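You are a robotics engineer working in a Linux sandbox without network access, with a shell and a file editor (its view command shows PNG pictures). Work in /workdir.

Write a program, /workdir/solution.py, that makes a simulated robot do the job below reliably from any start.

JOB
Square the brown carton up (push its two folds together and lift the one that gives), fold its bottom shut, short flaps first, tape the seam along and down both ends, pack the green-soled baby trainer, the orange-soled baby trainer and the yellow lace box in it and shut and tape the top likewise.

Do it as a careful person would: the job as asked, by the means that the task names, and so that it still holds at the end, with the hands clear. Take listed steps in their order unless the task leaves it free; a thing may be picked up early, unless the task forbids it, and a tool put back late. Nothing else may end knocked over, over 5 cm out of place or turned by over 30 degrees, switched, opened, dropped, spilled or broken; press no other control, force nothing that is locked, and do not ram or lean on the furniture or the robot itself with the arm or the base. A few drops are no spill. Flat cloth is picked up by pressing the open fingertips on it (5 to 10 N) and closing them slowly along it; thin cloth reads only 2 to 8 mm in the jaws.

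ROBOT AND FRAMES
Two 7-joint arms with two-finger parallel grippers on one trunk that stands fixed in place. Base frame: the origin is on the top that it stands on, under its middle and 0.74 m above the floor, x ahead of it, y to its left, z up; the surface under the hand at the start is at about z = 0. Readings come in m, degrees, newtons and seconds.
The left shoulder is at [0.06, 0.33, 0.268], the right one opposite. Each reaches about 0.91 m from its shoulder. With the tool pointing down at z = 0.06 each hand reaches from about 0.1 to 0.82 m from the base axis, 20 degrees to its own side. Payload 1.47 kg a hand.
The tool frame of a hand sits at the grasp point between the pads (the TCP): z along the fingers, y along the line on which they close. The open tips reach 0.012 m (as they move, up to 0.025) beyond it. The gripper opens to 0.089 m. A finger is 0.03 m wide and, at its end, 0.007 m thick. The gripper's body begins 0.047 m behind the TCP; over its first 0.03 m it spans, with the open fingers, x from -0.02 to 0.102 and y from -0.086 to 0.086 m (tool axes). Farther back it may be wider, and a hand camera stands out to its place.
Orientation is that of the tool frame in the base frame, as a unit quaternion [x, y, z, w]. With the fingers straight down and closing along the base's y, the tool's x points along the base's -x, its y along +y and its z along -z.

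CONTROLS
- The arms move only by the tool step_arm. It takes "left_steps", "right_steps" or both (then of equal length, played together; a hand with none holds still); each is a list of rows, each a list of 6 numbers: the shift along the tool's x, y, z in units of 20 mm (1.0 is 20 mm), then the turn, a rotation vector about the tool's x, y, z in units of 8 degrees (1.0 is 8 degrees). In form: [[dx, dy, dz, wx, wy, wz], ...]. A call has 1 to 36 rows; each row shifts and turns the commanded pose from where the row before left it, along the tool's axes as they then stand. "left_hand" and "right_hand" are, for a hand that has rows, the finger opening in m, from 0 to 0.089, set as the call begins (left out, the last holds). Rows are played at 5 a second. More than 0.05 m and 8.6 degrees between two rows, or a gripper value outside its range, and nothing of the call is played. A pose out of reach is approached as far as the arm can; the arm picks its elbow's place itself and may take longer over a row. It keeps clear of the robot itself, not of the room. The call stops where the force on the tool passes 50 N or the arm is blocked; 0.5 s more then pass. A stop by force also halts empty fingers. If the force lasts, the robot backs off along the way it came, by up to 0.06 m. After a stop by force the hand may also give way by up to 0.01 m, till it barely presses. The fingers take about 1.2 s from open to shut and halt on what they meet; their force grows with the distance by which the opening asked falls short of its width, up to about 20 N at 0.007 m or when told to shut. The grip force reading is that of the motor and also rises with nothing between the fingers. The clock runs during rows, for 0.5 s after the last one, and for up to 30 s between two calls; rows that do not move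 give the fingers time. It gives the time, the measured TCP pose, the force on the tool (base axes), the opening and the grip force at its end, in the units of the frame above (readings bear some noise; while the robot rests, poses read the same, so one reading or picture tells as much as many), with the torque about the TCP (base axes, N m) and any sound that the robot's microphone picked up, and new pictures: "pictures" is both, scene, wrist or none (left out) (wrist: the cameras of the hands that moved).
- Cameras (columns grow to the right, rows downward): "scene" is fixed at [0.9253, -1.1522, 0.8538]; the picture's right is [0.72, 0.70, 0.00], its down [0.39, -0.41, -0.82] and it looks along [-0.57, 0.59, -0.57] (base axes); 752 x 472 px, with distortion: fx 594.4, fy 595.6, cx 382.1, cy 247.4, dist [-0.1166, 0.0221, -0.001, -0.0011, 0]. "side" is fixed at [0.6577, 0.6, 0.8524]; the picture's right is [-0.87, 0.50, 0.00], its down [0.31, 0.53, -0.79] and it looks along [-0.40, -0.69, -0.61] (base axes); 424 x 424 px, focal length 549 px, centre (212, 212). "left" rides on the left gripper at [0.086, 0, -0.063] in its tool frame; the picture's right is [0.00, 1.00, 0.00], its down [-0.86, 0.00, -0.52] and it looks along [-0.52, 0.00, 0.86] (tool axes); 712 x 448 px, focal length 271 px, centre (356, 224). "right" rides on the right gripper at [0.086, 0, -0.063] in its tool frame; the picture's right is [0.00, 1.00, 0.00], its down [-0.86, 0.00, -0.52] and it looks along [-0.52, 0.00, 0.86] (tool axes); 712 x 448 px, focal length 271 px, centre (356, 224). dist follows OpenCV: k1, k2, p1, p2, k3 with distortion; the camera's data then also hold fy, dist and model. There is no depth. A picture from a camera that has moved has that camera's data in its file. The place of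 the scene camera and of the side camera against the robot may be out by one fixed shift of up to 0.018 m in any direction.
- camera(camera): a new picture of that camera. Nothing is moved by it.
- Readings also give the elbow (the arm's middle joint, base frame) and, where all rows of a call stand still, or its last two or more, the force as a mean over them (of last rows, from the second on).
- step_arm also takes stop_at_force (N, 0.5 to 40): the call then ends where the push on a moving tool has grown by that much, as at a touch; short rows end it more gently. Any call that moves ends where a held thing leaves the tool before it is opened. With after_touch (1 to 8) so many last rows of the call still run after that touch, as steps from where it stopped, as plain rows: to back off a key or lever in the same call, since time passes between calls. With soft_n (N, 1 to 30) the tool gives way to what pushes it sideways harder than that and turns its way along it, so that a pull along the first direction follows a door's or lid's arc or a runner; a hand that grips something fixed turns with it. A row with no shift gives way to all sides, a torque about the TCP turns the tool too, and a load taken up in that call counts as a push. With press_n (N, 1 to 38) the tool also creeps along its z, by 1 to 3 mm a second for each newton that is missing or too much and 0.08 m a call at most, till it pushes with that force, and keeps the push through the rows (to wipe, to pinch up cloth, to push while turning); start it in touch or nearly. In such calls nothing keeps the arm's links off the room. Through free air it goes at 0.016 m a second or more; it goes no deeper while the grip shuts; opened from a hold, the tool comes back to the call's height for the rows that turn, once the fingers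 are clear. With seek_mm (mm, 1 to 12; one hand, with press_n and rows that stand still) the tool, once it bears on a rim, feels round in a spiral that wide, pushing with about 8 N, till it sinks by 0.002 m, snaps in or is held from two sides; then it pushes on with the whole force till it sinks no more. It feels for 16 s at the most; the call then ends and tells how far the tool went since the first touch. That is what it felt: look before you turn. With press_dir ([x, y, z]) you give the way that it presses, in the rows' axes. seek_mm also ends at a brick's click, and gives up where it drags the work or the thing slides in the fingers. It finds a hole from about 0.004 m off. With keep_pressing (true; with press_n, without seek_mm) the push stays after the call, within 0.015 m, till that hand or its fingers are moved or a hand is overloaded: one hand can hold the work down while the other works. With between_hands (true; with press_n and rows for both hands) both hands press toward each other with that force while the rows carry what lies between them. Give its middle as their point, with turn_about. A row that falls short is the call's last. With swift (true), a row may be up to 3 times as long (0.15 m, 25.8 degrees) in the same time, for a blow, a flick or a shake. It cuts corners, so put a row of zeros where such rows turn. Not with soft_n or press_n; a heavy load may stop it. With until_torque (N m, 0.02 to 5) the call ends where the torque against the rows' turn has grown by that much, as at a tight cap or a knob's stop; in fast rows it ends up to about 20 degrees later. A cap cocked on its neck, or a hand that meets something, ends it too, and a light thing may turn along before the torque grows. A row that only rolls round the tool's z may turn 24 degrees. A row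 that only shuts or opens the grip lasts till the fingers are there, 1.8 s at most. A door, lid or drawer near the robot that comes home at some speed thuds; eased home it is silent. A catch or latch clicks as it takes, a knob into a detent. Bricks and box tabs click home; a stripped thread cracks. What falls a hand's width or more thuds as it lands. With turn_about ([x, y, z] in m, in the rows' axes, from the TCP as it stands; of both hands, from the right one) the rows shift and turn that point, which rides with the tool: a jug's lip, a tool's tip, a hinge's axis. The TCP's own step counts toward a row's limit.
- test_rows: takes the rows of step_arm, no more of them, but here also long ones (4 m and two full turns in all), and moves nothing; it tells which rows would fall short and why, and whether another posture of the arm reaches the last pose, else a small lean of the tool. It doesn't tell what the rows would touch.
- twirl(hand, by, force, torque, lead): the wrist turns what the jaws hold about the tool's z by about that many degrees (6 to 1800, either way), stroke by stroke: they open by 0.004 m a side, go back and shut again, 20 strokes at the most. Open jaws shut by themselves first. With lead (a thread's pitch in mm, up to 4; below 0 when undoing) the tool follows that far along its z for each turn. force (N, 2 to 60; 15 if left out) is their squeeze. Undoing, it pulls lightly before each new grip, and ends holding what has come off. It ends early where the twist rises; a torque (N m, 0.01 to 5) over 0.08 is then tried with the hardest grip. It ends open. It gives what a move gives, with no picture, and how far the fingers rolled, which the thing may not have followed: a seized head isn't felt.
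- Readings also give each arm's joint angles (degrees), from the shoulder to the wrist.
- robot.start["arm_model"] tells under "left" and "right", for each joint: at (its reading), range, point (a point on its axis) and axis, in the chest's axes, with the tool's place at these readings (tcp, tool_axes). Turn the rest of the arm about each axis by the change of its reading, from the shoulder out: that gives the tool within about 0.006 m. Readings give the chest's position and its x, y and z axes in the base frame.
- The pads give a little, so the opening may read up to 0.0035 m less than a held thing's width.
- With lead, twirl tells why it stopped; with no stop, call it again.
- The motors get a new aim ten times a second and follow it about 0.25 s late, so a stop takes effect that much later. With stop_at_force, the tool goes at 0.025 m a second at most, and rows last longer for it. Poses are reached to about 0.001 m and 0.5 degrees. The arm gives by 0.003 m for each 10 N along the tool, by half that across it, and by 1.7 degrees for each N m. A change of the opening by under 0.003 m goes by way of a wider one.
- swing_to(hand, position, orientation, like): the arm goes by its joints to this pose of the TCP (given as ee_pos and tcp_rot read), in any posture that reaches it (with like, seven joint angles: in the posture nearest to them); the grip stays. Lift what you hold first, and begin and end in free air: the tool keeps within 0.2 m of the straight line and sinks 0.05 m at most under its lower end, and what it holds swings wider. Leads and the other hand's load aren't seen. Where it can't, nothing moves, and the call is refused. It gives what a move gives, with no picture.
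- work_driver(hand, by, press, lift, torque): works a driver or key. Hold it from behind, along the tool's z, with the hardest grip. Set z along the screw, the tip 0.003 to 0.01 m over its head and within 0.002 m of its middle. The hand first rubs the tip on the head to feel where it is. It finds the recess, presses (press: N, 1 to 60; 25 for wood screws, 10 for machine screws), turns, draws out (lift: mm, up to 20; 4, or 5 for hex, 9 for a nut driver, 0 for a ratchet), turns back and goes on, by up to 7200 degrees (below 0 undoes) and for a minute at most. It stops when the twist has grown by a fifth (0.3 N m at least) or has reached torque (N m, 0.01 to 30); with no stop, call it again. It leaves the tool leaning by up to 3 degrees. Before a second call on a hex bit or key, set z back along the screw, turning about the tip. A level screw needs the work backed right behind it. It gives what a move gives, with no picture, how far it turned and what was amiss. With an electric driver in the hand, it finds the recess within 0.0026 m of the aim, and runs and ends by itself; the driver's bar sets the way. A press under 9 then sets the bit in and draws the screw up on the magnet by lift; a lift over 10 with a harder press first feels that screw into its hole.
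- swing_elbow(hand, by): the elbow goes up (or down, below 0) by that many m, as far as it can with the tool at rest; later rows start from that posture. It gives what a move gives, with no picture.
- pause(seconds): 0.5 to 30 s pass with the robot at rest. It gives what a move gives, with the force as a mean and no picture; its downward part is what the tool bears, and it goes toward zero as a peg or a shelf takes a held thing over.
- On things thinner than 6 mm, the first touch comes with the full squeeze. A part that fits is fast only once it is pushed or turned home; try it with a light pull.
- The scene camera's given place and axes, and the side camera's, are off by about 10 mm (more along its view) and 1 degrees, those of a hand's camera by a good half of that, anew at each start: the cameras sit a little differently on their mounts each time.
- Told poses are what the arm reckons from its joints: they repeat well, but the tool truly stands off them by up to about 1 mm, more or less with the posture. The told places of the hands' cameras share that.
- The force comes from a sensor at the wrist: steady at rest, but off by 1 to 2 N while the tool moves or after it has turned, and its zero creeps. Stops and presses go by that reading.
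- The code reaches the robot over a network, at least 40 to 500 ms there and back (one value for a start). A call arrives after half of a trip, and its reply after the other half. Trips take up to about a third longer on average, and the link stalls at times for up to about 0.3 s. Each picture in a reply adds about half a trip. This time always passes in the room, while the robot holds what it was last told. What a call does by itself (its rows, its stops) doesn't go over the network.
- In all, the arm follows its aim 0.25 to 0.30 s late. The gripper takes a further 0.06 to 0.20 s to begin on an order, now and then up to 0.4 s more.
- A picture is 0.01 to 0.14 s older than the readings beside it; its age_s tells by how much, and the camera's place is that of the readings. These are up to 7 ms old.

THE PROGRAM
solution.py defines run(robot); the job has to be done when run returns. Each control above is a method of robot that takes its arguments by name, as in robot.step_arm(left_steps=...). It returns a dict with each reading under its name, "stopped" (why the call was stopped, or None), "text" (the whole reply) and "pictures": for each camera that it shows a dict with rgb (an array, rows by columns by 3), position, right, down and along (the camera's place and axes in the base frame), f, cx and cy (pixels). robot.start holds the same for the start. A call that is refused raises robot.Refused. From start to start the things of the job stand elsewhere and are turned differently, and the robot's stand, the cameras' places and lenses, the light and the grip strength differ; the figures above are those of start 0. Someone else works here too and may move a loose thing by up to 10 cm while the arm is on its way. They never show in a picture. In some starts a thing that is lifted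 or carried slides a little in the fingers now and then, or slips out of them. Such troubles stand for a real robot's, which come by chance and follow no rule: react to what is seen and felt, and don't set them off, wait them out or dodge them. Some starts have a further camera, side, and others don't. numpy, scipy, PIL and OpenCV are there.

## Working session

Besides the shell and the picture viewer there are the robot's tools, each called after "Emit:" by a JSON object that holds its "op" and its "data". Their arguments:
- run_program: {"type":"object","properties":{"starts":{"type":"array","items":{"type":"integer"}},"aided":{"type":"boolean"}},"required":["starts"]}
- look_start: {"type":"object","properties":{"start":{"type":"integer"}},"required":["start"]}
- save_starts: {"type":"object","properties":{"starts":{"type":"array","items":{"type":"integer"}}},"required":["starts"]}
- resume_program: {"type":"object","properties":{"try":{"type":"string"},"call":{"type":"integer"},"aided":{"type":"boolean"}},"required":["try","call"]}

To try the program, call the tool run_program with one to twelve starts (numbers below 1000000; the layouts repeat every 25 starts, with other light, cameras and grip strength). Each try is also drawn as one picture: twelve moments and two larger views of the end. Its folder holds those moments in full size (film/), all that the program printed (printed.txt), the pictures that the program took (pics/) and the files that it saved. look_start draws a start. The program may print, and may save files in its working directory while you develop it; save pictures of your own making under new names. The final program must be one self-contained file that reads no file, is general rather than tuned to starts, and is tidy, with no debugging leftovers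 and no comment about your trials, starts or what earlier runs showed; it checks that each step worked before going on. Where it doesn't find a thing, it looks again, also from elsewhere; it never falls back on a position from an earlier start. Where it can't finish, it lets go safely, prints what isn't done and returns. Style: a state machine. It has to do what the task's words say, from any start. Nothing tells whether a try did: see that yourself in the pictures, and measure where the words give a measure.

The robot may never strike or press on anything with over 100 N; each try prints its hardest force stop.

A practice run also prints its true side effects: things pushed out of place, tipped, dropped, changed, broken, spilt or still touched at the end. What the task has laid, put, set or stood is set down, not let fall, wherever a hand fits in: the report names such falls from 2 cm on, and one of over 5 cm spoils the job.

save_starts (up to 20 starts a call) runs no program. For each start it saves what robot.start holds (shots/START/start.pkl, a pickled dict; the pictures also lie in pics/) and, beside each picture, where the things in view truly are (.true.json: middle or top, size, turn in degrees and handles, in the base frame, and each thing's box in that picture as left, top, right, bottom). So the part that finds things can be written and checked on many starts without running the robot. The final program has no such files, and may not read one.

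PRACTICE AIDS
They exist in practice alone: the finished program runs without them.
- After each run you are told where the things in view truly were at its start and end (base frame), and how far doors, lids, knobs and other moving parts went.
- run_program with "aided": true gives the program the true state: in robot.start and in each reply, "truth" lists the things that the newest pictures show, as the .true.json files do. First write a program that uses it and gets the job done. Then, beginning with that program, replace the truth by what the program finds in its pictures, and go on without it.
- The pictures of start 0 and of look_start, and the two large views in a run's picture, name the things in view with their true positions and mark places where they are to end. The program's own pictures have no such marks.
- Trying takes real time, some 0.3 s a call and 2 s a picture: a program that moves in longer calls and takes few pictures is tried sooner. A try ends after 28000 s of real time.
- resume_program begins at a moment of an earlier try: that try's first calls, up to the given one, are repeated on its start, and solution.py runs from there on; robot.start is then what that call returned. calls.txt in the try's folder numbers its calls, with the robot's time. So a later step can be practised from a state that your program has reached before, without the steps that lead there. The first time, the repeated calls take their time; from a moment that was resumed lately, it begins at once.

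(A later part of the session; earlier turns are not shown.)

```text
truly, at the start (base frame, m): brown carton middle [0.126, -0.095, 0.002], turned -90.0 degrees; green-soled baby trainer middle [0.217, 0.288, 0.029], turned 122.0 degrees; brown carton inside top [0.086, -0.095, 0.079], turned -90.0 degrees; orange-soled baby trainer middle [0.227, 0.104, 0.029], turned 63.0 degrees; yellow lace box middle [0.1, 0.083, 0.013], turned -81.0 degrees; leaflet middle [0.485, -0.17, 0.133], turned -90.0 degrees; notebook middle [0.501, 0.295, 0.007], turned -10.0 degrees; brown carton front top flap middle [0.21, -0.095, 0.002], turned to 0.0 degrees (shut 90.0, open 0.0); brown carton left top flap middle [0.206, -0.06, 0.008], turned to 0.0 degrees (shut 90.0, open 0.0); brown carton back top flap middle [0.21, -0.245, 0.011], turned to 0.0 degrees (shut 90.0, open 0.0); brown carton left wall middle [0.126, -0.06, 0.008], turned to 2.0 degrees (shut 90.0, open 0.0); brown carton back wall middle [0.126, -0.245, 0.011], turned to 178.0 degrees (shut 90.0, open 0.0)
truly, at the end (base frame, m): brown carton middle [0.197, -0.033, 0.122], turned -87.0 degrees; green-soled baby trainer middle [0.311, 0.369, 0.029], turned 90.0 degrees; brown carton inside top [0.274, -0.029, 0.161], turned -87.0 degrees; orange-soled baby trainer middle [0.308, 0.282, 0.029], turned -88.0 degrees; yellow lace box middle [0.321, 0.201, 0.013], turned -180.0 degrees; brown carton front bottom flap middle [0.235, -0.031, 0.167], turned to 90.2 degrees (shut 90.0, open 0.0); brown carton right bottom flap middle [0.279, -0.105, 0.163], turned to 90.0 degrees (shut 90.0, open 0.0); brown carton right wall middle [0.279, -0.144, 0.122], turned to 87.4 degrees (shut 90.0, open 0.0); brown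 carton back bottom flap middle [0.312, -0.033, 0.167], turned to 90.3 degrees (shut 90.0, open 0.0); brown carton left bottom flap middle [0.268, 0.042, 0.163], turned to 90.0 degrees (shut 90.0, open 0.0); brown carton front top flap middle [0.197, -0.033, 0.038], turned to 0.0 degrees (shut 90.0, open 0.0); brown carton back wall middle [0.351, -0.031, 0.122], turned to 92.6 degrees (shut 90.0, open 0.0); brown carton left wall middle [0.268, 0.08, 0.122], turned to 87.4 degrees (shut 90.0, open 0.0); red tape gun middle [0.284, -0.317, 0.046], turned 89.0 degrees; notebook middle [0.501, 0.295, 0.007], turned -10.0 degrees; brown carton left top flap middle [0.268, 0.08, 0.042], turned to 0.2 degrees (shut 90.0, open 0.0)
truly, parts that move: brown carton front top flap turns from 90 (shut) to 0 (open) degrees: 0 at the start, -1.1 to 1.2 on the way, 0 at the end; brown carton left top flap turns from 90 (shut) to 0 (open) degrees: 0 at the start, 0 to 0.3 on the way, 0.2 at the end; brown carton back top flap turns from 90 (shut) to 0 (open) degrees: 0 at the start, 0 to 4 on the way, 1 at the end; brown carton left wall turns from 90 (shut) to 0 (open) degrees: 2 at the start, 2 to 135 on the way, 87.4 at the end; brown carton back wall turns from 90 (shut) to 0 (open) degrees: 178 at the start, 45 to 178 on the way, 92.6 at the end; brown carton left bottom flap turns from 90 (shut) to 0 (open) degrees: 0 at the start, 0 to 150.9 on the way, 90 at the end; brown carton front bottom flap turns from 90 (shut) to 0 (open) degrees: 0 at the start, 0 to 90.3 on the way, 90.2 at the end; brown carton back bottom flap turns from 90 (shut) to 0 (open) degrees: 0 at the start, 0 to 90.3 on the way, 90.3 at the end
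clear_bench: a move of the left hand was cut short
tape_last_end: a move of the right hand was cut short
survey: the tape gun is nowhere to be seen
survey: the tape gun is nowhere to be seen
survey: the tape gun is nowhere to be seen
survey: the tape gun is nowhere to be seen
survey: the tape gun is nowhere to be seen
survey: the tape gun is nowhere to be seen
survey: the tape gun is nowhere to be seen
survey: the tape gun is nowhere to be seen
Not done: shut and tape its bottom, pack the lace box, pack the orange-soled trainer, pack the green-soled trainer, shut and tape its top

start 27: the program ran to its end; ended at 1373 s after 678 calls; force stops 0; side effects: none; picture: runs/066_start27/film.png
truly, at the start (base frame, m): brown carton middle [0.188, -0.124, 0.002], turned -101.0 degrees; brown carton inside top [0.149, -0.117, 0.079], turned -101.0 degrees; orange-soled baby trainer middle [0.213, 0.08, 0.029], turned -89.0 degrees; yellow lace box middle [0.021, 0.21, 0.013], turned 4.0 degrees; leaflet middle [0.464, -0.179, 0.133], turned -79.0 degrees; notebook middle [0.501, 0.295, 0.007], turned -10.0 degrees; brown carton front top flap middle [0.27, -0.14, 0.002], turned to 0.0 degrees (shut 90.0, open 0.0); brown carton back top flap middle [0.242, -0.287, 0.011], turned to 0.0 degrees (shut 90.0, open 0.0); brown carton left top flap middle [0.273, -0.105, 0.008], turned to 0.0 degrees (shut 90.0, open 0.0); brown carton back wall middle [0.16, -0.271, 0.011], turned to 178.0 degrees (shut 90.0, open 0.0); brown carton left wall middle [0.194, -0.09, 0.008], turned to 2.0 degrees (shut 90.0, open 0.0); brown carton left bottom flap middle [0.116, -0.075, 0.008], turned to 0.0 degrees (shut 90.0, open 0.0); brown carton front bottom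 flap middle [0.105, -0.108, 0.002], turned to 0.0 degrees (shut 90.0, open 0.0); brown carton back bottom flap middle [0.077, -0.256, 0.011], turned to 0.0 degrees (shut 90.0, open 0.0)
truly, at the end (base frame, m): brown carton middle [0.347, -0.031, 0.047], turned -91.0 degrees; brown carton inside top [0.27, -0.03, 0.008], turned -91.0 degrees; orange-soled baby trainer middle [0.221, -0.011, 0.035], turned -177.0 degrees; yellow lace box middle [0.326, 0.025, 0.02], turned 89.0 degrees; brown carton left top flap middle [0.273, 0.041, 0.089], turned to 90.0 degrees (shut 90.0, open 0.0); brown carton right top flap middle [0.268, -0.106, 0.089], turned to 90.0 degrees (shut 90.0, open 0.0); brown carton back top flap middle [0.232, -0.035, 0.093], turned to 90.3 degrees (shut 90.0, open 0.0); brown carton front top flap middle [0.309, -0.03, 0.093], turned to 90.3 degrees (shut 90.0, open 0.0); brown carton right wall middle [0.269, -0.145, 0.047], turned to 87.7 degrees (shut 90.0, open 0.0); brown carton left wall middle [0.272, 0.079, 0.047], turned to 87.7 degrees (shut 90.0, open 0.0); brown carton back wall middle [0.193, -0.035, 0.047], turned to 92.3 degrees (shut 90.0, open 0.0); leaflet middle [0.481, -0.182, 0.133], turned -83.0 degrees; brown carton left bottom flap middle [0.273, 0.041, 0.005], turned to 89.7 degrees (shut 90.0, open 0.0); brown carton back bottom flap middle [0.232, -0.035, 0.002], turned to 90.0 degrees (shut 90.0, open 0.0); brown carton front bottom flap middle [0.309, -0.03, 0.002], turned to 90.0 degrees (shut 90.0, open 0.0)
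truly, parts that move: brown carton front top flap turns from 90 (shut) to 0 (open) degrees: 0 at the start, -2.1 to 90.8 on the way, 90.3 at the end; brown carton back top flap turns from 90 (shut) to 0 (open) degrees: 0 at the start, -1.2 to 90.3 on the way, 90.3 at the end; brown carton left top flap turns from 90 (shut) to 0 (open) degrees: 0 at the start, 0 to 107.5 on the way, 90 at the end; brown carton back wall turns from 90 (shut) to 0 (open) degrees: 178 at the start, 45 to 178 on the way, 92.3 at the end; brown carton left wall turns from 90 (shut) to 0 (open) degrees: 2 at the start, 2 to 135 on the way, 87.7 at the end; brown carton left bottom flap turns from 90 (shut) to 0 (open) degrees: 0 at the start, 0 to 151.3 on the way, 89.7 at the end; brown carton front bottom flap turns from 90 (shut) to 0 (open) degrees: 0 at the start, 0 to 90.3 on the way, 90 at the end; brown carton back bottom flap turns from 90 (shut) to 0 (open) degrees: 0 at the start, 0 to 90.3 on the way, 90 at the end

start 28: the program ran to its end; ended at 1240 s after 644 calls; force stops 0; side effects: none; picture: runs/066_start28/film.png
truly, at the start (base frame, m): brown carton middle [0.126, -0.095, 0.002], turned -90.0 degrees; green-soled baby trainer middle [0.179, 0.233, 0.029], turned -94.0 degrees; brown carton inside top [0.086, -0.095, 0.079], turned -90.0 degrees; orange-soled baby trainer middle [0.146, 0.099, 0.029], turned -170.0 degrees; yellow lace box middle [0.022, 0.17, 0.013], turned 8.0 degrees; leaflet middle [0.485, -0.17, 0.133], turned -90.0 degrees; notebook middle [0.501, 0.295, 0.007], turned -10.0 degrees; brown carton left top flap middle [0.206, -0.06, 0.008], turned to 0.0 degrees (shut 90.0, open 0.0); brown carton front top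 flap middle [0.21, -0.095, 0.002], turned to 0.0 degrees (shut 90.0, open 0.0); brown carton back top flap middle [0.21, -0.245, 0.011], turned to 0.0 degrees (shut 90.0, open 0.0); brown carton right top flap middle [0.206, -0.28, 0.004], turned to -0.0 degrees (shut 90.0, open 0.0); brown carton left wall middle [0.126, -0.06, 0.008], turned to 2.0 degrees (shut 90.0, open 0.0); brown carton back wall middle [0.126, -0.245, 0.011], turned to 178.0 degrees (shut 90.0, open 0.0); brown carton left bottom flap middle [0.046, -0.06, 0.008], turned to 0.0 degrees (shut 90.0, open 0.0)
truly, at the end (base frame, m): brown carton middle [0.352, -0.028, 0.047], turned -89.0 degrees; green-soled baby trainer middle [0.283, -0.061, 0.036], turned -177.0 degrees; brown carton inside top [0.275, -0.029, 0.008], turned -89.0 degrees; orange-soled baby trainer middle [0.226, -0.015, 0.035], turned -177.0 degrees; yellow lace box middle [0.329, 0.027, 0.02], turned -89.0 degrees; brown carton left top flap middle [0.275, 0.041, 0.089], turned to 90.0 degrees (shut 90.0, open 0.0); brown carton right top flap middle [0.275, -0.106, 0.089], turned to 90.0 degrees (shut 90.0, open 0.0); brown carton back top flap middle [0.237, -0.036, 0.093], turned to 90.2 degrees (shut 90.0, open 0.0); brown carton front top flap middle [0.314, -0.029, 0.093], turned to 90.3 degrees (shut 90.0, open 0.0); brown carton left wall middle [0.273, 0.08, 0.047], turned to 87.7 degrees (shut 90.0, open 0.0); brown carton right wall middle [0.277, -0.144, 0.047], turned to 87.7 degrees (shut 90.0, open 0.0); brown carton back wall middle [0.198, -0.037, 0.047], turned to 92.3 degrees (shut 90.0, open 0.0); leaflet middle [0.485, -0.17, 0.133], turned -90.0 degrees; brown carton left bottom flap middle [0.275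, 0.041, 0.005], turned to 89.7 degrees (shut 90.0, open 0.0); brown carton back bottom flap middle [0.237, -0.036, 0.002], turned to 90.0 degrees (shut 90.0, open 0.0); brown carton front bottom flap middle [0.314, -0.029, 0.002], turned to 90.0 degrees (shut 90.0, open 0.0)
truly, parts that move: brown carton left top flap turns from 90 (shut) to 0 (open) degrees: 0 at the start, 0 to 107.7 on the way, 90 at the end; brown carton front top flap turns from 90 (shut) to 0 (open) degrees: 0 at the start, -1.9 to 90.8 on the way, 90.3 at the end; brown carton back top flap turns from 90 (shut) to 0 (open) degrees: 0 at the start, 0 to 90.3 on the way, 90.2 at the end; brown carton right top flap turns from 90 (shut) to 0 (open) degrees: -0 at the start, -0.1 to 110.3 on the way, 90 at the end; brown carton left wall turns from 90 (shut) to 0 (open) degrees: 2 at the start, 2 to 135 on the way, 87.7 at the end; brown carton back wall turns from 90 (shut) to 0 (open) degrees: 178 at the start, 45 to 178 on the way, 92.3 at the end; brown carton left bottom flap turns from 90 (shut) to 0 (open) degrees: 0 at the start, 0 to 150.5 on the way, 89.7 at the end; brown carton front bottom flap turns from 90 (shut) to 0 (open) degrees: 0 at the start, 0 to 90.3 on the way, 90 at the end

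start 30: the program ran to its end; ended at 1258 s after 703 calls; force stops 0; side effects: none; picture: runs/066_start30/film.png
truly, at the start (base frame, m): brown carton middle [0.2, -0.123, 0.002], turned -103.0 degrees; green-soled baby trainer middle [0.247, 0.282, 0.029], turned 72.0 degrees; brown carton inside top [0.161, -0.113, 0.079], turned -103.0 degrees; orange-soled baby trainer middle [0.245, 0.089, 0.029], turned 127.0 degrees; yellow lace box middle [0.05, 0.116, 0.013], turned 153.0 degrees; leaflet middle [0.496, -0.154, 0.133], turned -97.0 degrees; notebook middle [0.501, 0.295, 0.007], turned -10.0 degrees; brown carton front top flap middle [0.281, -0.142, 0.002], turned to 0.0 degrees (shut 90.0, open 0.0); brown carton left top flap middle [0.286, -0.107, 0.008], turned to 0.0 degrees (shut 90.0, open 0.0); brown carton back top flap middle [0.247, -0.288, 0.011], turned to 0.0 degrees (shut 90.0, open 0.0); brown carton left wall middle [0.208, -0.088, 0.008], turned to 2.0 degrees (shut 90.0, open 0.0); brown carton back wall middle [0.165, -0.268, 0.011], turned to 178.0 degrees (shut 90.0, open 0.0); brown carton left bottom flap middle [0.13, -0.07, 0.008], turned to 0.0 degrees (shut 90.0, open 0.0); brown carton front bottom flap middle [0.118, -0.103, 0.002], turned to 0.0 degrees (shut 90.0, open 0.0); brown carton back bottom flap middle [0.084, -0.249, 0.011], turned to 0.0 degrees (shut 90.0, open 0.0)
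truly, at the end (base frame, m): brown carton middle [0.347, -0.03, 0.047], turned -91.0 degrees; green-soled baby trainer middle [0.276, -0.062, 0.036], turned -179.0 degrees; brown carton inside top [0.27, -0.029, 0.008], turned -91.0 degrees; orange-soled baby trainer middle [0.222, -0.011, 0.035], turned -180.0 degrees; yellow lace box middle [0.325, 0.025, 0.02], turned -91.0 degrees; brown carton left top flap middle [0.272, 0.042, 0.089], turned to 90.0 degrees (shut 90.0, open 0.0); brown carton right top flap middle [0.268, -0.105, 0.089], turned to 90.0 degrees (shut 90.0, open 0.0); brown carton back top flap middle [0.231, -0.034, 0.093], turned to 90.3 degrees (shut 90.0, open 0.0); brown carton front top flap middle [0.309, -0.03, 0.093], turned to 90.3 degrees (shut 90.0, open 0.0); brown carton left wall middle [0.271, 0.08, 0.047], turned to 88.1 degrees (shut 90.0, open 0.0); brown carton right wall middle [0.269, -0.144, 0.047], turned to 88.1 degrees (shut 90.0, open 0.0); brown carton back wall middle [0.193, -0.033, 0.047], turned to 91.9 degrees (shut 90.0, open 0.0); brown carton left bottom flap middle [0.272, 0.042, 0.005], turned to 89.7 degrees (shut 90.0, open 0.0); leaflet middle [0.496, -0.154, 0.133], turned -97.0 degrees; brown carton back bottom flap middle [0.231, -0.034, 0.002], turned to 90.0 degrees (shut 90.0, open 0.0); brown carton front bottom flap middle [0.309, -0.03, 0.002], turned to 90.0 degrees (shut 90.0, open 0.0)
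truly, parts that move: brown carton front top flap turns from 90 (shut) to 0 (open) degrees: 0 at the start, -1.5 to 90.8 on the way, 90.3 at the end; brown carton left top flap turns from 90 (shut) to 0 (open) degrees: 0 at the start, 0 to 107.5 on the way, 90 at the end; brown carton back top flap turns from 90 (shut) to 0 (open) degrees: 0 at the start, -0.1 to 90.3 on the way, 90.3 at the end; brown carton left wall turns from 90 (shut) to 0 (open) degrees: 2 at the start, 2 to 135 on the way, 88.1 at the end; brown carton back wall turns from 90 (shut) to 0 (open) degrees: 178 at the start, 45 to 178 on the way, 91.9 at the end; brown carton left bottom flap turns from 90 (shut) to 0 (open) degrees: 0 at the start, 0 to 151.8 on the way, 89.7 at the end; brown carton front bottom flap turns from 90 (shut) to 0 (open) degrees: 0 at the start, 0 to 90.3 on the way, 90 at the end; brown carton back bottom flap turns from 90 (shut) to 0 (open) degrees: 0 at the start, 0 to 90.3 on the way, 90 at the end
clear_bench: the green-soled trainer is not where it was

start 32: the simulator could not run this start; take another

start 34: the program ran to its end; ended at 1448 s after 692 calls; force stops 0; side effects: none; picture: runs/066_start34/film.png
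truly, at the start (base frame, m): brown carton middle [0.239, -0.058, 0.002], turned -88.0 degrees; green-soled baby trainer middle [0.224, 0.294, 0.029], turned -66.0 degrees; brown carton inside top [0.199, -0.059, 0.079], turned -88.0 degrees; orange-soled baby trainer middle [0.247, 0.154, 0.029], turned 67.0 degrees; yellow lace box middle [0.06, 0.138, 0.013], turned -124.0 degrees; leaflet middle [0.474, -0.144, 0.133], turned -93.0 degrees; brown carton back top flap middle [0.327, -0.206, 0.011], turned to 0.0 degrees (shut 90.0, open 0.0); brown carton front top flap middle [0.322, -0.056, 0.002], turned to 0.0 degrees (shut 90.0, open 0.0); brown carton left top flap middle [0.318, -0.021, 0.008], turned to 0.0 degrees (shut 90.0, open 0.0); notebook middle [0.501, 0.295, 0.007], turned -10.0 degrees; brown carton right top flap middle [0.324, -0.241, 0.004], turned to -0.0 degrees (shut 90.0, open 0.0); brown carton back wall middle [0.243, -0.208, 0.011], turned to 178.0 degrees (shut 90.0, open 0.0); brown carton left wall middle [0.238, -0.023, 0.008], turned to 2.0 degrees (shut 90.0, open 0.0); brown carton right wall middle [0.244, -0.243, 0.004], turned to 2.0 degrees (shut 90.0, open 0.0); brown carton back bottom flap middle [0.159, -0.211, 0.011], turned to 0.0 degrees (shut 90.0, open 0.0); brown carton front bottom flap middle [0.155, -0.061, 0.002], turned to 0.0 degrees (shut 90.0, open 0.0)
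truly, at the end (base frame, m): brown carton middle [0.352, -0.034, 0.047], turned -91.0 degrees; brown carton inside top [0.275, -0.033, 0.008], turned -91.0 degrees; orange-soled baby trainer middle [0.226, -0.009, 0.035], turned -178.0 degrees; brown carton left top flap middle [0.277, 0.04, 0.089], turned to 90.0 degrees (shut 90.0, open 0.0); brown carton right top flap middle [0.273, -0.107, 0.089], turned to 90.0 degrees (shut 90.0, open 0.0); brown carton back top flap middle [0.237, -0.034, 0.093], turned to 90.2 degrees (shut 90.0, open 0.0); brown carton front top flap middle [0.314, -0.034, 0.093], turned to 90.3 degrees (shut 90.0, open 0.0); brown carton left wall middle [0.277, 0.078, 0.047], turned to 89.3 degrees (shut 90.0, open 0.0); brown carton right wall middle [0.273, -0.145, 0.047], turned to 89.3 degrees (shut 90.0, open 0.0); brown carton back wall middle [0.198, -0.033, 0.047], turned to 90.7 degrees (shut 90.0, open 0.0); leaflet middle [0.474, -0.144, 0.133], turned -93.0 degrees; brown carton left bottom flap middle [0.277, 0.04, 0.005], turned to 89.7 degrees (shut 90.0, open 0.0); brown carton back bottom flap middle [0.237, -0.034, 0.002], turned to 90.0 degrees (shut 90.0, open 0.0); brown carton front bottom flap middle [0.314, -0.034, 0.002], turned to 90.0 degrees (shut 90.0, open 0.0)
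truly, parts that move: brown carton back top flap turns from 90 (shut) to 0 (open) degrees: 0 at the start, -0.2 to 90.3 on the way, 90.2 at the end; brown carton front top flap turns from 90 (shut) to 0 (open) degrees: 0 at the start, -1.4 to 91.2 on the way, 90.3 at the end; brown carton left top flap turns from 90 (shut) to 0 (open) degrees: 0 at the start, 0 to 107.4 on the way, 90 at the end; brown carton right top flap turns from 90 (shut) to 0 (open) degrees: -0 at the start, -0 to 111.5 on the way, 90 at the end; brown carton back wall turns from 90 (shut) to 0 (open) degrees: 178 at the start, 45 to 178 on the way, 90.7 at the end; brown carton left wall turns from 90 (shut) to 0 (open) degrees: 2 at the start, 2 to 135 on the way, 89.3 at the end; brown carton right wall turns from 90 (shut) to 0 (open) degrees: 2 at the start, 2 to 135 on the way, 89.3 at the end; brown carton back bottom flap turns from 90 (shut) to 0 (open) degrees: 0 at the start, 0 to 90.3 on the way, 90 at the end
clear_bench: the orange-soled trainer is not where it was

start 37: the program ran to its end; ended at 990 s after 435 calls; force stops 0; side effects: none; picture: runs/066_start37/film.png
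truly, at the start (base frame, m): brown carton middle [0.167, -0.11, 0.002], turned -85.0 degrees; green-soled baby trainer middle [0.154, 0.219, 0.029], turned -4.0 degrees; brown carton inside top [0.128, -0.114, 0.079], turned -85.0 degrees; orange-soled baby trainer middle [0.248, 0.164, 0.029], turned -164.0 degrees; yellow lace box middle [0.022, 0.162, 0.013], turned -124.0 degrees; leaflet middle [0.434, -0.106, 0.133], turned -95.0 degrees; notebook middle [0.501, 0.295, 0.007], turned -10.0 degrees; brown carton front top flap middle [0.251, -0.102, 0.002], turned to 0.0 degrees (shut 90.0, open 0.0); brown carton back top flap middle [0.265, -0.251, 0.011], turned to 0.0 degrees (shut 90.0, open 0.0); brown carton left top flap middle [0.244, -0.067, 0.008], turned to 0.0 degrees (shut 90.0, open 0.0); brown carton left wall middle [0.164, -0.075, 0.008], turned to 2.0 degrees (shut 90.0, open 0.0); brown carton back wall middle [0.181, -0.259, 0.011], turned to 178.0 degrees (shut 90.0, open 0.0); brown carton left bottom flap middle [0.084, -0.082, 0.008], turned to 0.0 degrees (shut 90.0, open 0.0); brown carton front bottom flap middle [0.084, -0.118, 0.002], turned to 0.0 degrees (shut 90.0, open 0.0); brown carton back bottom flap middle [0.098, -0.267, 0.011], turned to 0.0 degrees (shut 90.0, open 0.0)
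truly, at the end (base frame, m): brown carton middle [0.193, -0.035, 0.122], turned -90.0 degrees; green-soled baby trainer middle [0.31, 0.369, 0.029], turned 89.0 degrees; brown carton inside top [0.27, -0.036, 0.161], turned -90.0 degrees; orange-soled baby trainer middle [0.311, 0.281, 0.029], turned -89.0 degrees; yellow lace box middle [0.319, 0.2, 0.013], turned 0.0 degrees; brown carton right bottom flap middle [0.27, -0.109, 0.166], turned to 86.4 degrees (shut 90.0, open 0.0); brown carton left bottom flap middle [0.27, 0.038, 0.165], turned to 87.6 degrees (shut 90.0, open 0.0); brown carton front bottom flap middle [0.22, -0.035, 0.194], turned to 44.6 degrees (shut 90.0, open 0.0); brown carton back bottom flap middle [0.32, -0.036, 0.195], turned to 44.1 degrees (shut 90.0, open 0.0); brown carton right wall middle [0.27, -0.147, 0.122], turned to 89.9 degrees (shut 90.0, open 0.0); brown carton left wall middle [0.271, 0.076, 0.122], turned to 89.9 degrees (shut 90.0, open 0.0); brown carton back wall middle [0.347, -0.036, 0.122], turned to 90.1 degrees (shut 90.0, open 0.0); brown carton right top flap middle [0.27, -0.147, 0.042], turned to -0.1 degrees (shut 90.0, open 0.0); brown carton left top flap middle [0.271, 0.076, 0.042], turned to 0.0 degrees (shut 90.0, open 0.0); leaflet middle [0.46, -0.101, 0.133], turned -90.0 degrees; brown carton front top flap middle [0.193, -0.035, 0.038], turned to -0.2 degrees (shut 90.0, open 0.0)
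truly, parts that move: brown carton front top flap turns from 90 (shut) to 0 (open) degrees: 0 at the start, -1.1 to 1.2 on the way, -0.2 at the end; brown carton back top flap turns from 90 (shut) to 0 (open) degrees: 0 at the start, 0 to 5 on the way, 1 at the end; brown carton left top flap turns from 90 (shut) to 0 (open) degrees: 0 at the start, 0 to 0 on the way, 0 at the end; brown carton left wall turns from 90 (shut) to 0 (open) degrees: 2 at the start, 2 to 135 on the way, 89.9 at the end; brown carton back wall turns from 90 (shut) to 0 (open) degrees: 178 at the start, 45 to 178 on the way, 90.1 at the end; brown carton left bottom flap turns from 90 (shut) to 0 (open) degrees: 0 at the start, 0 to 153 on the way, 87.6 at the end; brown carton front bottom flap turns from 90 (shut) to 0 (open) degrees: 0 at the start, 0 to 84.6 on the way, 44.6 at the end; brown carton back bottom flap turns from 90 (shut) to 0 (open) degrees: 0 at the start, 0 to 82.7 on the way, 44.1 at the end
take_gun: the right hand does not get at the tape gun
take_gun: the right hand does not get at the tape gun
take_gun: the right hand does not get at the tape gun
take_gun: the right hand does not get at the tape gun
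take_gun: the right hand does not get at the tape gun
take_gun: the right hand does not get at the tape gun
take_gun: the right hand does not get at the tape gun
take_gun: the right hand does not get at the tape gun
Not done: shut and tape its bottom, pack the lace box, pack the orange-soled trainer, pack the green-soled trainer, shut and tape its top

start 40: the program ran to its end; ended at 1738 s after 839 calls; force stops 0; side effects: none; picture: runs/066_start40/film.png
truly, at the start (base frame, m): brown carton middle [0.155, -0.128, 0.002], turned -122.0 degrees; green-soled baby trainer middle [0.275, 0.224, 0.029], turned -73.0 degrees; brown carton inside top [0.121, -0.107, 0.079], turned -122.0 degrees; orange-soled baby trainer middle [0.239, 0.074, 0.029], turned 75.0 degrees; yellow lace box middle [0.077, 0.146, 0.013], turned -162.0 degrees; leaflet middle [0.508, -0.22, 0.133], turned -88.0 degrees; notebook middle [0.501, 0.295, 0.007], turned -10.0 degrees; brown carton left top flap middle [0.241, -0.14, 0.008], turned to 0.0 degrees (shut 90.0, open 0.0); brown carton front top flap middle [0.226, -0.172, 0.002], turned to 0.0 degrees (shut 90.0, open 0.0); pen pot middle [0.501, -0.635, 0.049], turned -90.0 degrees; red tape gun middle [0.219, -0.536, 0.029], turned 35.0 degrees; brown carton left wall middle [0.173, -0.098, 0.008], turned to 2.0 degrees (shut 90.0, open 0.0); brown carton back top flap middle [0.147, -0.299, 0.011], turned to 0.0 degrees (shut 90.0, open 0.0); brown carton left bottom flap middle [0.105, -0.056, 0.008], turned to 0.0 degrees (shut 90.0, open 0.0)
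truly, at the end (base frame, m): brown carton middle [0.357, -0.033, 0.047], turned -91.0 degrees; green-soled baby trainer middle [0.287, -0.064, 0.036], turned 180.0 degrees; brown carton inside top [0.281, -0.031, 0.008], turned -91.0 degrees; orange-soled baby trainer middle [0.232, -0.012, 0.035], turned -179.0 degrees; yellow lace box middle [0.337, 0.027, 0.02], turned 88.0 degrees; brown carton left top flap middle [0.284, 0.04, 0.089], turned to 90.0 degrees (shut 90.0, open 0.0); brown carton right top flap middle [0.277, -0.108, 0.089], turned to 90.0 degrees (shut 90.0, open 0.0); brown carton back top flap middle [0.242, -0.036, 0.093], turned to 90.3 degrees (shut 90.0, open 0.0); brown carton front top flap middle [0.319, -0.032, 0.093], turned to 90.3 degrees (shut 90.0, open 0.0); brown carton right wall middle [0.278, -0.146, 0.047], turned to 87.7 degrees (shut 90.0, open 0.0); brown carton left wall middle [0.283, 0.078, 0.047], turned to 87.7 degrees (shut 90.0, open 0.0); brown carton back wall middle [0.204, -0.035, 0.047], turned to 92.3 degrees (shut 90.0, open 0.0); brown carton left bottom flap middle [0.284, 0.04, 0.005], turned to 89.7 degrees (shut 90.0, open 0.0); leaflet middle [0.508, -0.22, 0.133], turned -88.0 degrees; brown carton back bottom flap middle [0.242, -0.036, 0.002], turned to 90.0 degrees (shut 90.0, open 0.0); brown carton front bottom flap middle [0.319, -0.032, 0.002], turned to 90.0 degrees (shut 90.0, open 0.0)
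truly, parts that move: brown carton left top flap turns from 90 (shut) to 0 (open) degrees: 0 at the start, 0 to 107.5 on the way, 90 at the end; brown carton front top flap turns from 90 (shut) to 0 (open) degrees: 0 at the start, -1.4 to 90.8 on the way, 90.3 at the end; brown carton left wall turns from 90 (shut) to 0 (open) degrees: 2 at the start, 2 to 135 on the way, 87.7 at the end; brown carton back top flap turns from 90 (shut) to 0 (open) degrees: 0 at the start, -0.1 to 90.3 on the way, 90.3 at the end; brown carton left bottom flap turns from 90 (shut) to 0 (open) degrees: 0 at the start, 0 to 150.8 on the way, 89.7 at the end; brown carton back wall turns from 90 (shut) to 0 (open) degrees: 178 at the start, 45 to 178 on the way, 92.3 at the end; brown carton front bottom flap turns from 90 (shut) to 0 (open) degrees: 0 at the start, 0 to 90.3 on the way, 90 at the end; brown carton back bottom flap turns from 90 (shut) to 0 (open) degrees: 0 at the start, 0 to 90.3 on the way, 90 at the end
pack: the orange-soled trainer is not where it was

start 41: the program ran to its end; ended at 1037 s after 574 calls; force stops 0; side effects: none; picture: runs/066_start41/film.png
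truly, at the start (base frame, m): brown carton middle [0.126, -0.095, 0.002], turned -90.0 degrees; green-soled baby trainer middle [0.206, 0.308, 0.029], turned 2.0 degrees; brown carton inside top [0.086, -0.095, 0.079], turned -90.0 degrees; orange-soled baby trainer middle [0.206, 0.11, 0.029], turned -86.0 degrees; yellow lace box middle [-0.001, 0.17, 0.013], turned 175.0 degrees; leaflet middle [0.485, -0.17, 0.133], turned -90.0 degrees; notebook middle [0.501, 0.295, 0.007], turned -10.0 degrees; brown carton left top flap middle [0.206, -0.06, 0.008], turned to 0.0 degrees (shut 90.0, open 0.0); brown carton front top flap middle [0.21, -0.095, 0.002], turned to 0.0 degrees (shut 90.0, open 0.0); brown carton back top flap middle [0.21, -0.245, 0.011], turned to 0.0 degrees (shut 90.0, open 0.0); brown carton left wall middle [0.126, -0.06, 0.008], turned to 2.0 degrees (shut 90.0, open 0.0); brown carton right top flap middle [0.206, -0.28, 0.004], turned to -0.0 degrees (shut 90.0, open 0.0); brown carton back wall middle [0.126, -0.245, 0.011], turned to 178.0 degrees (shut 90.0, open 0.0); brown carton right wall middle [0.126, -0.28, 0.004], turned to 2.0 degrees (shut 90.0, open 0.0)
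truly, at the end (base frame, m): brown carton middle [0.194, -0.027, 0.122], turned -89.0 degrees; green-soled baby trainer middle [0.341, 0.368, 0.029], turned 91.0 degrees; brown carton inside top [0.271, -0.026, 0.161], turned -89.0 degrees; orange-soled baby trainer middle [0.309, 0.281, 0.029], turned -89.0 degrees; yellow lace box middle [0.319, 0.2, 0.013], turned 0.0 degrees; brown carton left wall middle [0.269, 0.082, 0.122], turned to 87.4 degrees (shut 90.0, open 0.0); brown carton left bottom flap middle [0.268, 0.044, 0.163], turned to 90.0 degrees (shut 90.0, open 0.0); red tape gun middle [0.284, -0.673, 0.029], turned -55.0 degrees; notebook middle [0.501, 0.295, 0.007], turned -10.0 degrees; brown carton left top flap middle [0.269, 0.082, 0.042], turned to 0.1 degrees (shut 90.0, open 0.0); pen pot middle [0.501, -0.635, 0.049], turned -90.0 degrees; brown carton back bottom flap middle [0.309, -0.032, 0.167], turned to 90.3 degrees (shut 90.0, open 0.0); brown carton front bottom flap middle [0.232, -0.027, 0.167], turned to 90.3 degrees (shut 90.0, open 0.0)
truly, parts that move: brown carton left top flap turns from 90 (shut) to 0 (open) degrees: 0 at the start, 0 to 0.1 on the way, 0.1 at the end; brown carton front top flap turns from 90 (shut) to 0 (open) degrees: 0 at the start, -0.9 to 1.7 on the way, 0.5 at the end; brown carton back top flap turns from 90 (shut) to 0 (open) degrees: 0 at the start, -0.4 to 4.1 on the way, 0.6 at the end; brown carton left wall turns from 90 (shut) to 0 (open) degrees: 2 at the start, 2 to 135 on the way, 87.4 at the end; brown carton right top flap turns from 90 (shut) to 0 (open) degrees: -0 at the start, -0 to -0 on the way, -0 at the end; brown carton back wall turns from 90 (shut) to 0 (open) degrees: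 178 at the start, 45 to 178 on the way, 92.6 at the end; brown carton right wall turns from 90 (shut) to 0 (open) degrees: 2 at the start, 2 to 135 on the way, 87.4 at the end; brown carton left bottom flap turns from 90 (shut) to 0 (open) degrees: 0 at the start, 0 to 150.3 on the way, 90 at the end
clear_bench: the orange-soled trainer is not where it was
clear_bench: a move of the right hand was cut short
put_gun_back: a move of the right hand was cut short
put_gun_back: the right hand does not get at the tape gun
put_gun_back: the right hand does not get at the tape gun
put_gun_back: the right hand does not get at the tape gun
put_gun_back: the right hand does not get at the tape gun
put_gun_back: the right hand does not get at the tape gun
put_gun_back: the right hand does not get at the tape gun
put_gun_back: the right hand does not get at the tape gun
Not done: shut and tape its bottom, pack the lace box, pack the orange-soled trainer, pack the green-soled trainer, shut and tape its top
```

```bash
cd /workdir && cat lg; R=066 S="26 37 41" N=30 W=190 ./lg | head -100
```

```text
#!/bin/bash
# logs: [R=run] [S="2 8"] [N=] [W=] ./lg [regex]   (default regex: oddities)
cd /workdir; n=${R:-$(ls runs | tail -1 | cut -c1-3)}
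if [ -n "$S" ]; then ds=$(for s in $S; do ls -d runs/${n}_start$s; done); else ds=$(ls -d runs/${n}*); fi
for d in $ds; do echo "# $d"; grep -E "${1:-EXC|SEE|HELD|TEST|off |REF|reach|force|block|thud|left the}" $d/log.txt | cut -c1-${W:-190} | ${H:-tail} -${N:-30}; done
# runs/066_start26
    SEE tape g  NO n0 q0.00 e 0,0,0  
    SEE fallen tape g None q0.00 160,-531 10 ('284,-317,46', 89.0, 90)
    SEE tape g  NO n0 q0.00 e 0,0,0  
    SEE fallen tape g None q0.00 160,-531 10 ('284,-317,46', 89.0, 90)
EXC ['survey', 'survey', 'survey'] the tape gun is nowhere to be seen
== back_off t=920 call 517
    SEE tape g  NO n0 q0.00 e 0,0,0  
    SEE fallen tape g None q0.00 160,-531 10 ('284,-317,46', 89.0, 90)
    SEE tape g  NO n0 q0.00 e 0,0,0  
    SEE fallen tape g None q0.00 160,-531 10 ('284,-317,46', 89.0, 90)
EXC ['survey', 'survey', 'survey'] the tape gun is nowhere to be seen
== back_off t=981 call 550
    SEE tape g  NO n0 q0.00 e 0,0,0  
    SEE fallen tape g None q0.00 160,-531 10 ('284,-317,46', 89.0, 90)
    SEE tape g  NO n0 q0.00 e 0,0,0  
    SEE fallen tape g None q0.00 160,-531 10 ('284,-317,46', 89.0, 90)
EXC ['survey', 'survey', 'survey'] the tape gun is nowhere to be seen
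== back_off t=1039 call 583
    SEE tape g  NO n0 q0.00 e 0,0,0  
    SEE fallen tape g None q0.00 160,-531 10 ('284,-317,46', 89.0, 90)
    SEE tape g  NO n0 q0.00 e 0,0,0  
    SEE fallen tape g None q0.00 160,-531 10 ('284,-317,46', 89.0, 90)
EXC ['survey', 'survey', 'survey'] the tape gun is nowhere to be seen
== back_off t=1097 call 616
    SEE tape g  NO n0 q0.00 e 0,0,0  
    SEE fallen tape g None q0.00 160,-531 10 ('284,-317,46', 89.0, 90)
    SEE tape g  NO n0 q0.00 e 0,0,0  
    SEE fallen tape g None q0.00 160,-531 10 ('284,-317,46', 89.0, 90)
EXC ['survey', 'survey', 'survey'] the tape gun is nowhere to be seen
== back_off t=1156 call 649
# runs/066_start37
EXC ['take_gun', 'raise_gun', 'easiest_lift'] the right hand does not get at the tape gun
== back_off t=566 call 253
EXC ['take_gun', 'raise_gun', 'easiest_lift'] the right hand does not get at the tape gun
== back_off t=628 call 279
EXC ['take_gun', 'raise_gun', 'easiest_lift'] the right hand does not get at the tape gun
== back_off t=686 call 305
EXC ['take_gun', 'raise_gun', 'easiest_lift'] the right hand does not get at the tape gun
== back_off t=746 call 331
EXC ['take_gun', 'raise_gun', 'easiest_lift'] the right hand does not get at the tape gun
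== back_off t=807 call 357
EXC ['take_gun', 'raise_gun', 'easiest_lift'] the right hand does not get at the tape gun
== back_off t=868 call 383
EXC ['take_gun', 'raise_gun', 'easiest_lift'] the right hand does not get at the tape gun
== back_off t=929 call 409
EXC ['take_gun', 'raise_gun', 'easiest_lift'] the right hand does not get at the tape gun
== back_off t=989 call 435
# runs/066_start41
    SEE still orange False q0.77 d0 a0 e 96,21,-0
EXC ['clear_bench', 'set_aside', 'pick', 'grasp'] the orange-soled trainer is not where it was
== back_off t=79 call 50
EXC ['clear_bench', 'set_aside', 'draw_out', 'grasp', 'follow'] a move of the right hand was cut short
== back_off t=184 call 102
  390 st l 276,-92,201 F -0,-0,-1 w89 |  stopped in row 3 (left hand): the held thing left the tool; the commanded pose is now the measured one
  431 st r 285,-522,270 F -1,1,-2 w0 |  stopped in row 14 (right hand): the held thing left the tool; the commanded pose is now the measured one
EXC ['put_gun_back', 'lay_gun_down', 'follow'] a move of the right hand was cut short
== back_off t=799 call 431
EXC ['put_gun_back', 'raise_gun', 'easiest_lift'] the right hand does not get at the tape gun
== back_off t=842 call 454
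EXC ['put_gun_back', 'raise_gun', 'easiest_lift'] the right hand does not get at the tape gun
== back_off t=866 call 474
EXC ['put_gun_back', 'raise_gun', 'easiest_lift'] the right hand does not get at the tape gun
== back_off t=899 call 494
EXC ['put_gun_back', 'raise_gun', 'easiest_lift'] the right hand does not get at the tape gun
== back_off t=933 call 514
EXC ['put_gun_back', 'raise_gun', 'easiest_lift'] the right hand does not get at the tape gun
== back_off t=966 call 534
EXC ['put_gun_back', 'raise_gun', 'easiest_lift'] the right hand does not get at the tape gun
== back_off t=1002 call 554
EXC ['put_gun_back', 'raise_gun', 'easiest_lift'] the right hand does not get at the tape gun
== back_off t=1037 call 574
```

```bash
cd /workdir && grep -n -B14 -A3 "EXC \['tape_last" runs/066_start26/log.txt | cut -c1-190; grep -B8 "EXC \['clear_bench" runs/066_start26/log.txt | cut -c1-190; echo; grep -B8 "EXC \['clear_bench', 'set_aside', 'draw" runs/066_start41/log.txt | cut -c1-190;  grep "see tape" runs/066_start41/log.txt runs/066_start37/log.txt | awk 'NR<5 || NR==12'; R=066 S="8 21 23 27 28 30 34 40" N=12 W=150 ./lg
```

```text
258-  371 st l 281,-64,184 F -2,5,18 w89 | 
259-  372 st r 298,-406,268 F -0,-1,-4 w22 | 
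260-  373 st r 298,-398,268 F -0,-1,-4 w22 | 
261-  374 st r 298,-394,268 F -0,-1,-4 w22 | 
262-  375 st r 298,-389,268 F -0,-1,-4 w22 | 
263-  376 st r 298,-387,268 F -1,-4,-4 w22 | 
264-  377 st r 298,-387,268 F -0,-5,-4 w22 |  heard: rip
265-  378 st r 298,-387,268 F -1,-5,-4 w22 | 
266-  379 st r 299,-386,253 F -1,-6,-4 w22 |  heard: rip
267-  380 st r 298,-386,240 F -0,-6,-4 w22 |  heard: rip
268-  381 st r 298,-386,225 F -1,-6,-4 w22 | 
269-  382 st r 298,-403,225 F -0,-1,-4 w22 | 
270-    roll inv last_ 4.7 : -0.1 -0.1 0.2 3.5 4.0* 4.3 4.7* 5.3* 4.7 0.1
271-  383 st r 302,-479,259 F -1,-1,1 w0 |  heard: snap stopped in row 8 (right hand): the held thing left the tool; the commanded pose is now the measured one
272:EXC ['tape_last_end', 'follow'] a move of the right hand was cut short
273-== back_off t=685 call 383
274-  384 st l 280,-49,313 F 0,-0,0 w89 | r 302,-555,389 F -0,0,-0 w0 | 
275-== free_hands t=692 call 384
  27 st l 226,292,144 F -0,0,0 w66 | 
    see green-  217,288 -148 n1 q0.75 e 0,-0,-0  
  29 st l 226,295,86 F -0,-0,0 w66 | 
    see still green- True q0.38 d4 a2 e 0,-0,-0
  31 st l 226,294,45 F -0,0,0 w66 | 
    see still green- True q0.46 d4 a1 e 0,-0,-0
  33 st l 227,295,45 F 0,0,1 w40 | 
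  34 st l 226,295,144 F -0,-0,0 w0 |  stopped in row 8 (left hand): the held thing left the tool; the commanded pose is now the measured one
EXC ['clear_bench', 'set_aside', 'pick', 'follow'] a move of the left hand was cut short

  92 st l 298,280,144 F -0,-0,-0 w66 | 
== clear_bench t=149 call 92
  93 st r 309,-352,357 F -1,1,-2 w66 | 
  98 st r -36,174,135 F 1,-0,1 w66 | 
    see lace b  -0,170 175 n1 q1.00 e -1,-0,-0  
  100 st r -34,173,77 F 0,-0,-0 w66 | 
    see still lace b True q1.00 d1 a0 e -1,-0,-0
  102 st r -35,173,36 F 0,0,1 w66 |  touch
EXC ['clear_bench', 'set_aside', 'draw_out', 'grasp', 'follow'] a move of the right hand was cut short
runs/066_start41/log.txt:    see tape g  164,-529 11 n1 q0.96 e 3,-4,1  
runs/066_start41/log.txt:    see tape g  163,-530 10 n1 q0.97 e 3,-4,0  
runs/066_start41/log.txt:    see tape g  163,-530 10 n1 q0.97 e 2,-5,0  
runs/066_start41/log.txt:    see tape g  163,-532 10 n1 q0.97 e 2,-6,0  
runs/066_start37/log.txt:    see tape g  277,-554 -13 n1 q1.00 e 2,-5,-0  
# runs/066_start8
    SEE carton flat 127,-151 0 n1 q0.85 e 1,-6,0  
    SEE carton flat 227,-5 -3 n2 q0.94 e 1,-5,0  
    SEE carton flat 233,-1 -1 n1 q0.94 e 1,-5,1  
    SEE carton inverted 261,-28 -1 n2 q0.72 e 4,-3,1 -12,1,5,0,-1 
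  282 st l 273,-98,203 F -1,-1,1 w88 |  stopped in row 3 (left hand): the held thing left the tool; the commanded pose is now the measured one
    SEE carton on its side 252,-44 3 n1 q0.90 e -2,-5,0 3 
  485 sw r 259,-188,207 F -1,1,0 w20 |  off 69,1,-66,134,31,105,93 got 57,1,-54,134,30,104,93 from 22,-50,4,135,14,90,115
  520 st r 247,-35,92 F 1,-0,3 w89 |  stopped in row 4 (right hand): the held thing left the tool; the commanded pose is now the measured one
  603 st l 273,-94,125 F -2,-1,-1 w88 |  stopped in row 3 (left hand): the held thing left the tool; the commanded pose is now the measured one
# runs/066_start21
  285 st l 274,-91,204 F 0,-1,2 w88 |  stopped in row 3 (left hand): the held thing left the tool; the commanded pose is now the measured one
  919 REFUSED swing_to it found no way there; nothing moved
  921 REFUSED swing_to it found no way there; nothing moved
  526 st r 246,-30,108 F 0,1,1 w89 |  stopped in row 5 (right hand): the held thing left the tool; the commanded pose is now the measured one
    HELD q0.80 pivot 0.0 roller 7,0,-6 e -4,-1,5 w21.9
# runs/066_start23
EXC ['pack', 'pick', 'grasp'] the lace box is not where it was
== back_off t=724 call 401
    SEE inside lace b False n0 -6,159,13 0
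EXC ['pack', 'set_aside', 'draw_out', 'grasp'] the lace box is not where it was
== back_off t=793 call 437
    SEE inside lace b False n0 -8,169,13 0
    SEE green-  305,365 -177 n2 q0.72 e 4,4,2  
EXC ['pack', 'lower'] the lace box does not go all the way down
== back_off t=902 call 500
  925 REFUSED swing_to it found no way there; nothing moved
    SEE inside lace b False n0 49,235,13 0
  779 st l 277,-95,127 F -1,1,0 w89 |  stopped in row 3 (left hand): the held thing left the tool; the commanded pose is now the measured one
# runs/066_start27
  69 REFUSED swing_to it found no way there; nothing moved
  72 REFUSED swing_to it found no way there; nothing moved
    SEE carton flat 187,-128 -11 n2 q1.00 e -0,-5,0  
  305 st l 278,-93,204 F -0,1,-1 w89 |  stopped in row 3 (left hand): the held thing left the tool; the commanded pose is now the measured one
  544 st r 245,-34,113 F 1,1,1 w89 |  stopped in row 6 (right hand): the held thing left the tool; the commanded pose is now the measured one
  627 st l 273,-93,128 F -1,0,1 w89 |  stopped in row 3 (left hand): the held thing left the tool; the commanded pose is now the measured one
# runs/066_start28
  71 REFUSED swing_to it found no way there; nothing moved
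  74 REFUSED swing_to it found no way there; nothing moved
  76 REFUSED swing_to it found no way there; nothing moved
    SEE carton flat 126,-100 0 n2 q0.83 e 0,-5,0  
  278 st l 272,-93,201 F -0,-0,2 w89 |  stopped in row 3 (left hand): the held thing left the tool; the commanded pose is now the measured one
  528 st r 239,-33,97 F -0,0,2 w89 |  stopped in row 4 (right hand): the held thing left the tool; the commanded pose is now the measured one
    HELD q0.82 pivot -1.3 roller 8,0,-3 e -5,-0,5 w22.0
  594 st l 279,-93,129 F -1,1,2 w89 |  stopped in row 3 (left hand): the held thing left the tool; the commanded pose is now the measured one
# runs/066_start30
    SEE still green- False q0.74 d0 a0 e -0,1,-0
EXC ['clear_bench', 'set_aside', 'pick', 'grasp'] the green-soled trainer is not where it was
== back_off t=48 call 31
    SEE carton flat 198,-128 -13 n1 q1.00 e -1,-5,-0  
    SEE carton flat 232,-27 -7 n1 q1.00 e 0,-5,-0  
    SEE carton flat 234,-3 -3 n2 q0.96 e -1,-5,0  
    SEE carton flat 233,-2 -2 n2 q0.96 e -1,-5,-0  
  326 st l 274,-94,206 F 0,0,1 w89 |  stopped in row 3 (left hand): the held thing left the tool; the commanded pose is now the measured one
  370 sw r 158,-464,288 F -1,-0,-0 w55 |  off -50,-98,-56,165,-2,87,-5 got -60,-85,-50,164,9,88,-19 from -39,-94,-94,143,-36,91,-89
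  574 st r 242,-35,105 F -0,-0,-0 w89 |  stopped in row 5 (right hand): the held thing left the tool; the commanded pose is now the measured one
  654 st l 273,-92,128 F -0,1,0 w89 |  stopped in row 3 (left hand): the held thing left the tool; the commanded pose is now the measured one
  698 sw r 159,-464,289 F -1,0,0 w55 |  off -50,-98,-56,165,-2,87,-5 got -60,-86,-50,165,9,88,-18 from -40,-94,-94,144,-36,90,-89
# runs/066_start34
    SEE green-  228,292 20 n1 q0.78 e 2,-4,-4  
  73 REFUSED swing_to it found no way there; nothing moved
  77 REFUSED swing_to it found no way there; nothing moved
    SEE green-  310,367 -159 n1 q0.60 e 4,2,3  
    SEE still orange False q0.86 d0 a0 e -67,-5,-0
EXC ['clear_bench', 'set_aside', 'pick', 'grasp'] the orange-soled trainer is not where it was
== back_off t=105 call 57
    SEE carton flat 238,-63 2 n1 q0.98 e -1,-5,-0  
  292 sw r 406,-386,427 F -0,-1,-4 w22 |  off -3,1,-1,82,-7,123,-7 got 15,1,-19,82,-7,123,-8 from 6,8,-26,88,-13,110,-36
  332 st l 273,-94,202 F -1,2,2 w89 |  stopped in row 3 (left hand): the held thing left the tool; the commanded pose is now the measured one
  639 st l 277,-96,129 F -3,2,2 w88 |  stopped in row 3 (left hand): the held thing left the tool; the commanded pose is now the measured one
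  682 sw r 199,-647,390 F -0,-1,0 w55 |  off -22,-92,-72,159,21,37,-97 got -30,-71,-66,156,49,49,-118 from -30,-96,-97,151,-41,74,-79
# runs/066_start40
  78 REFUSED swing_to it found no way there; nothing moved
  82 REFUSED swing_to it found no way there; nothing moved
    SEE orange  245,73 166 n1 q0.63 e -6,-0,1  
  419 st l 280,-94,207 F -0,-0,0 w88 |  stopped in row 3 (left hand): the held thing left the tool; the commanded pose is now the measured one
    SEE still orange False q0.85 d0 a0 e 95,15,1
EXC ['pack', 'pick', 'grasp'] the orange-soled trainer is not where it was
== back_off t=1139 call 556
    SEE inside orange False n0 -57,291,29 0
  629 sw l 257,1,248 F -1,1,-1 w42 |  off 70,5,-15,107,6,95,-40 got 58,5,-2,107,5,95,-39 from 10,-24,-14,143,13,80,-5
  630 sw l 257,1,248 F -1,0,-1 w42 |  off 70,5,-15,107,6,95,-40 got 58,5,-2,107,5,95,-39 from 58,5,-2,107,5,95,-39
  788 st l 281,-95,124 F 0,-0,-1 w89 |  stopped in row 3 (left hand): the held thing left the tool; the commanded pose is now the measured one
```

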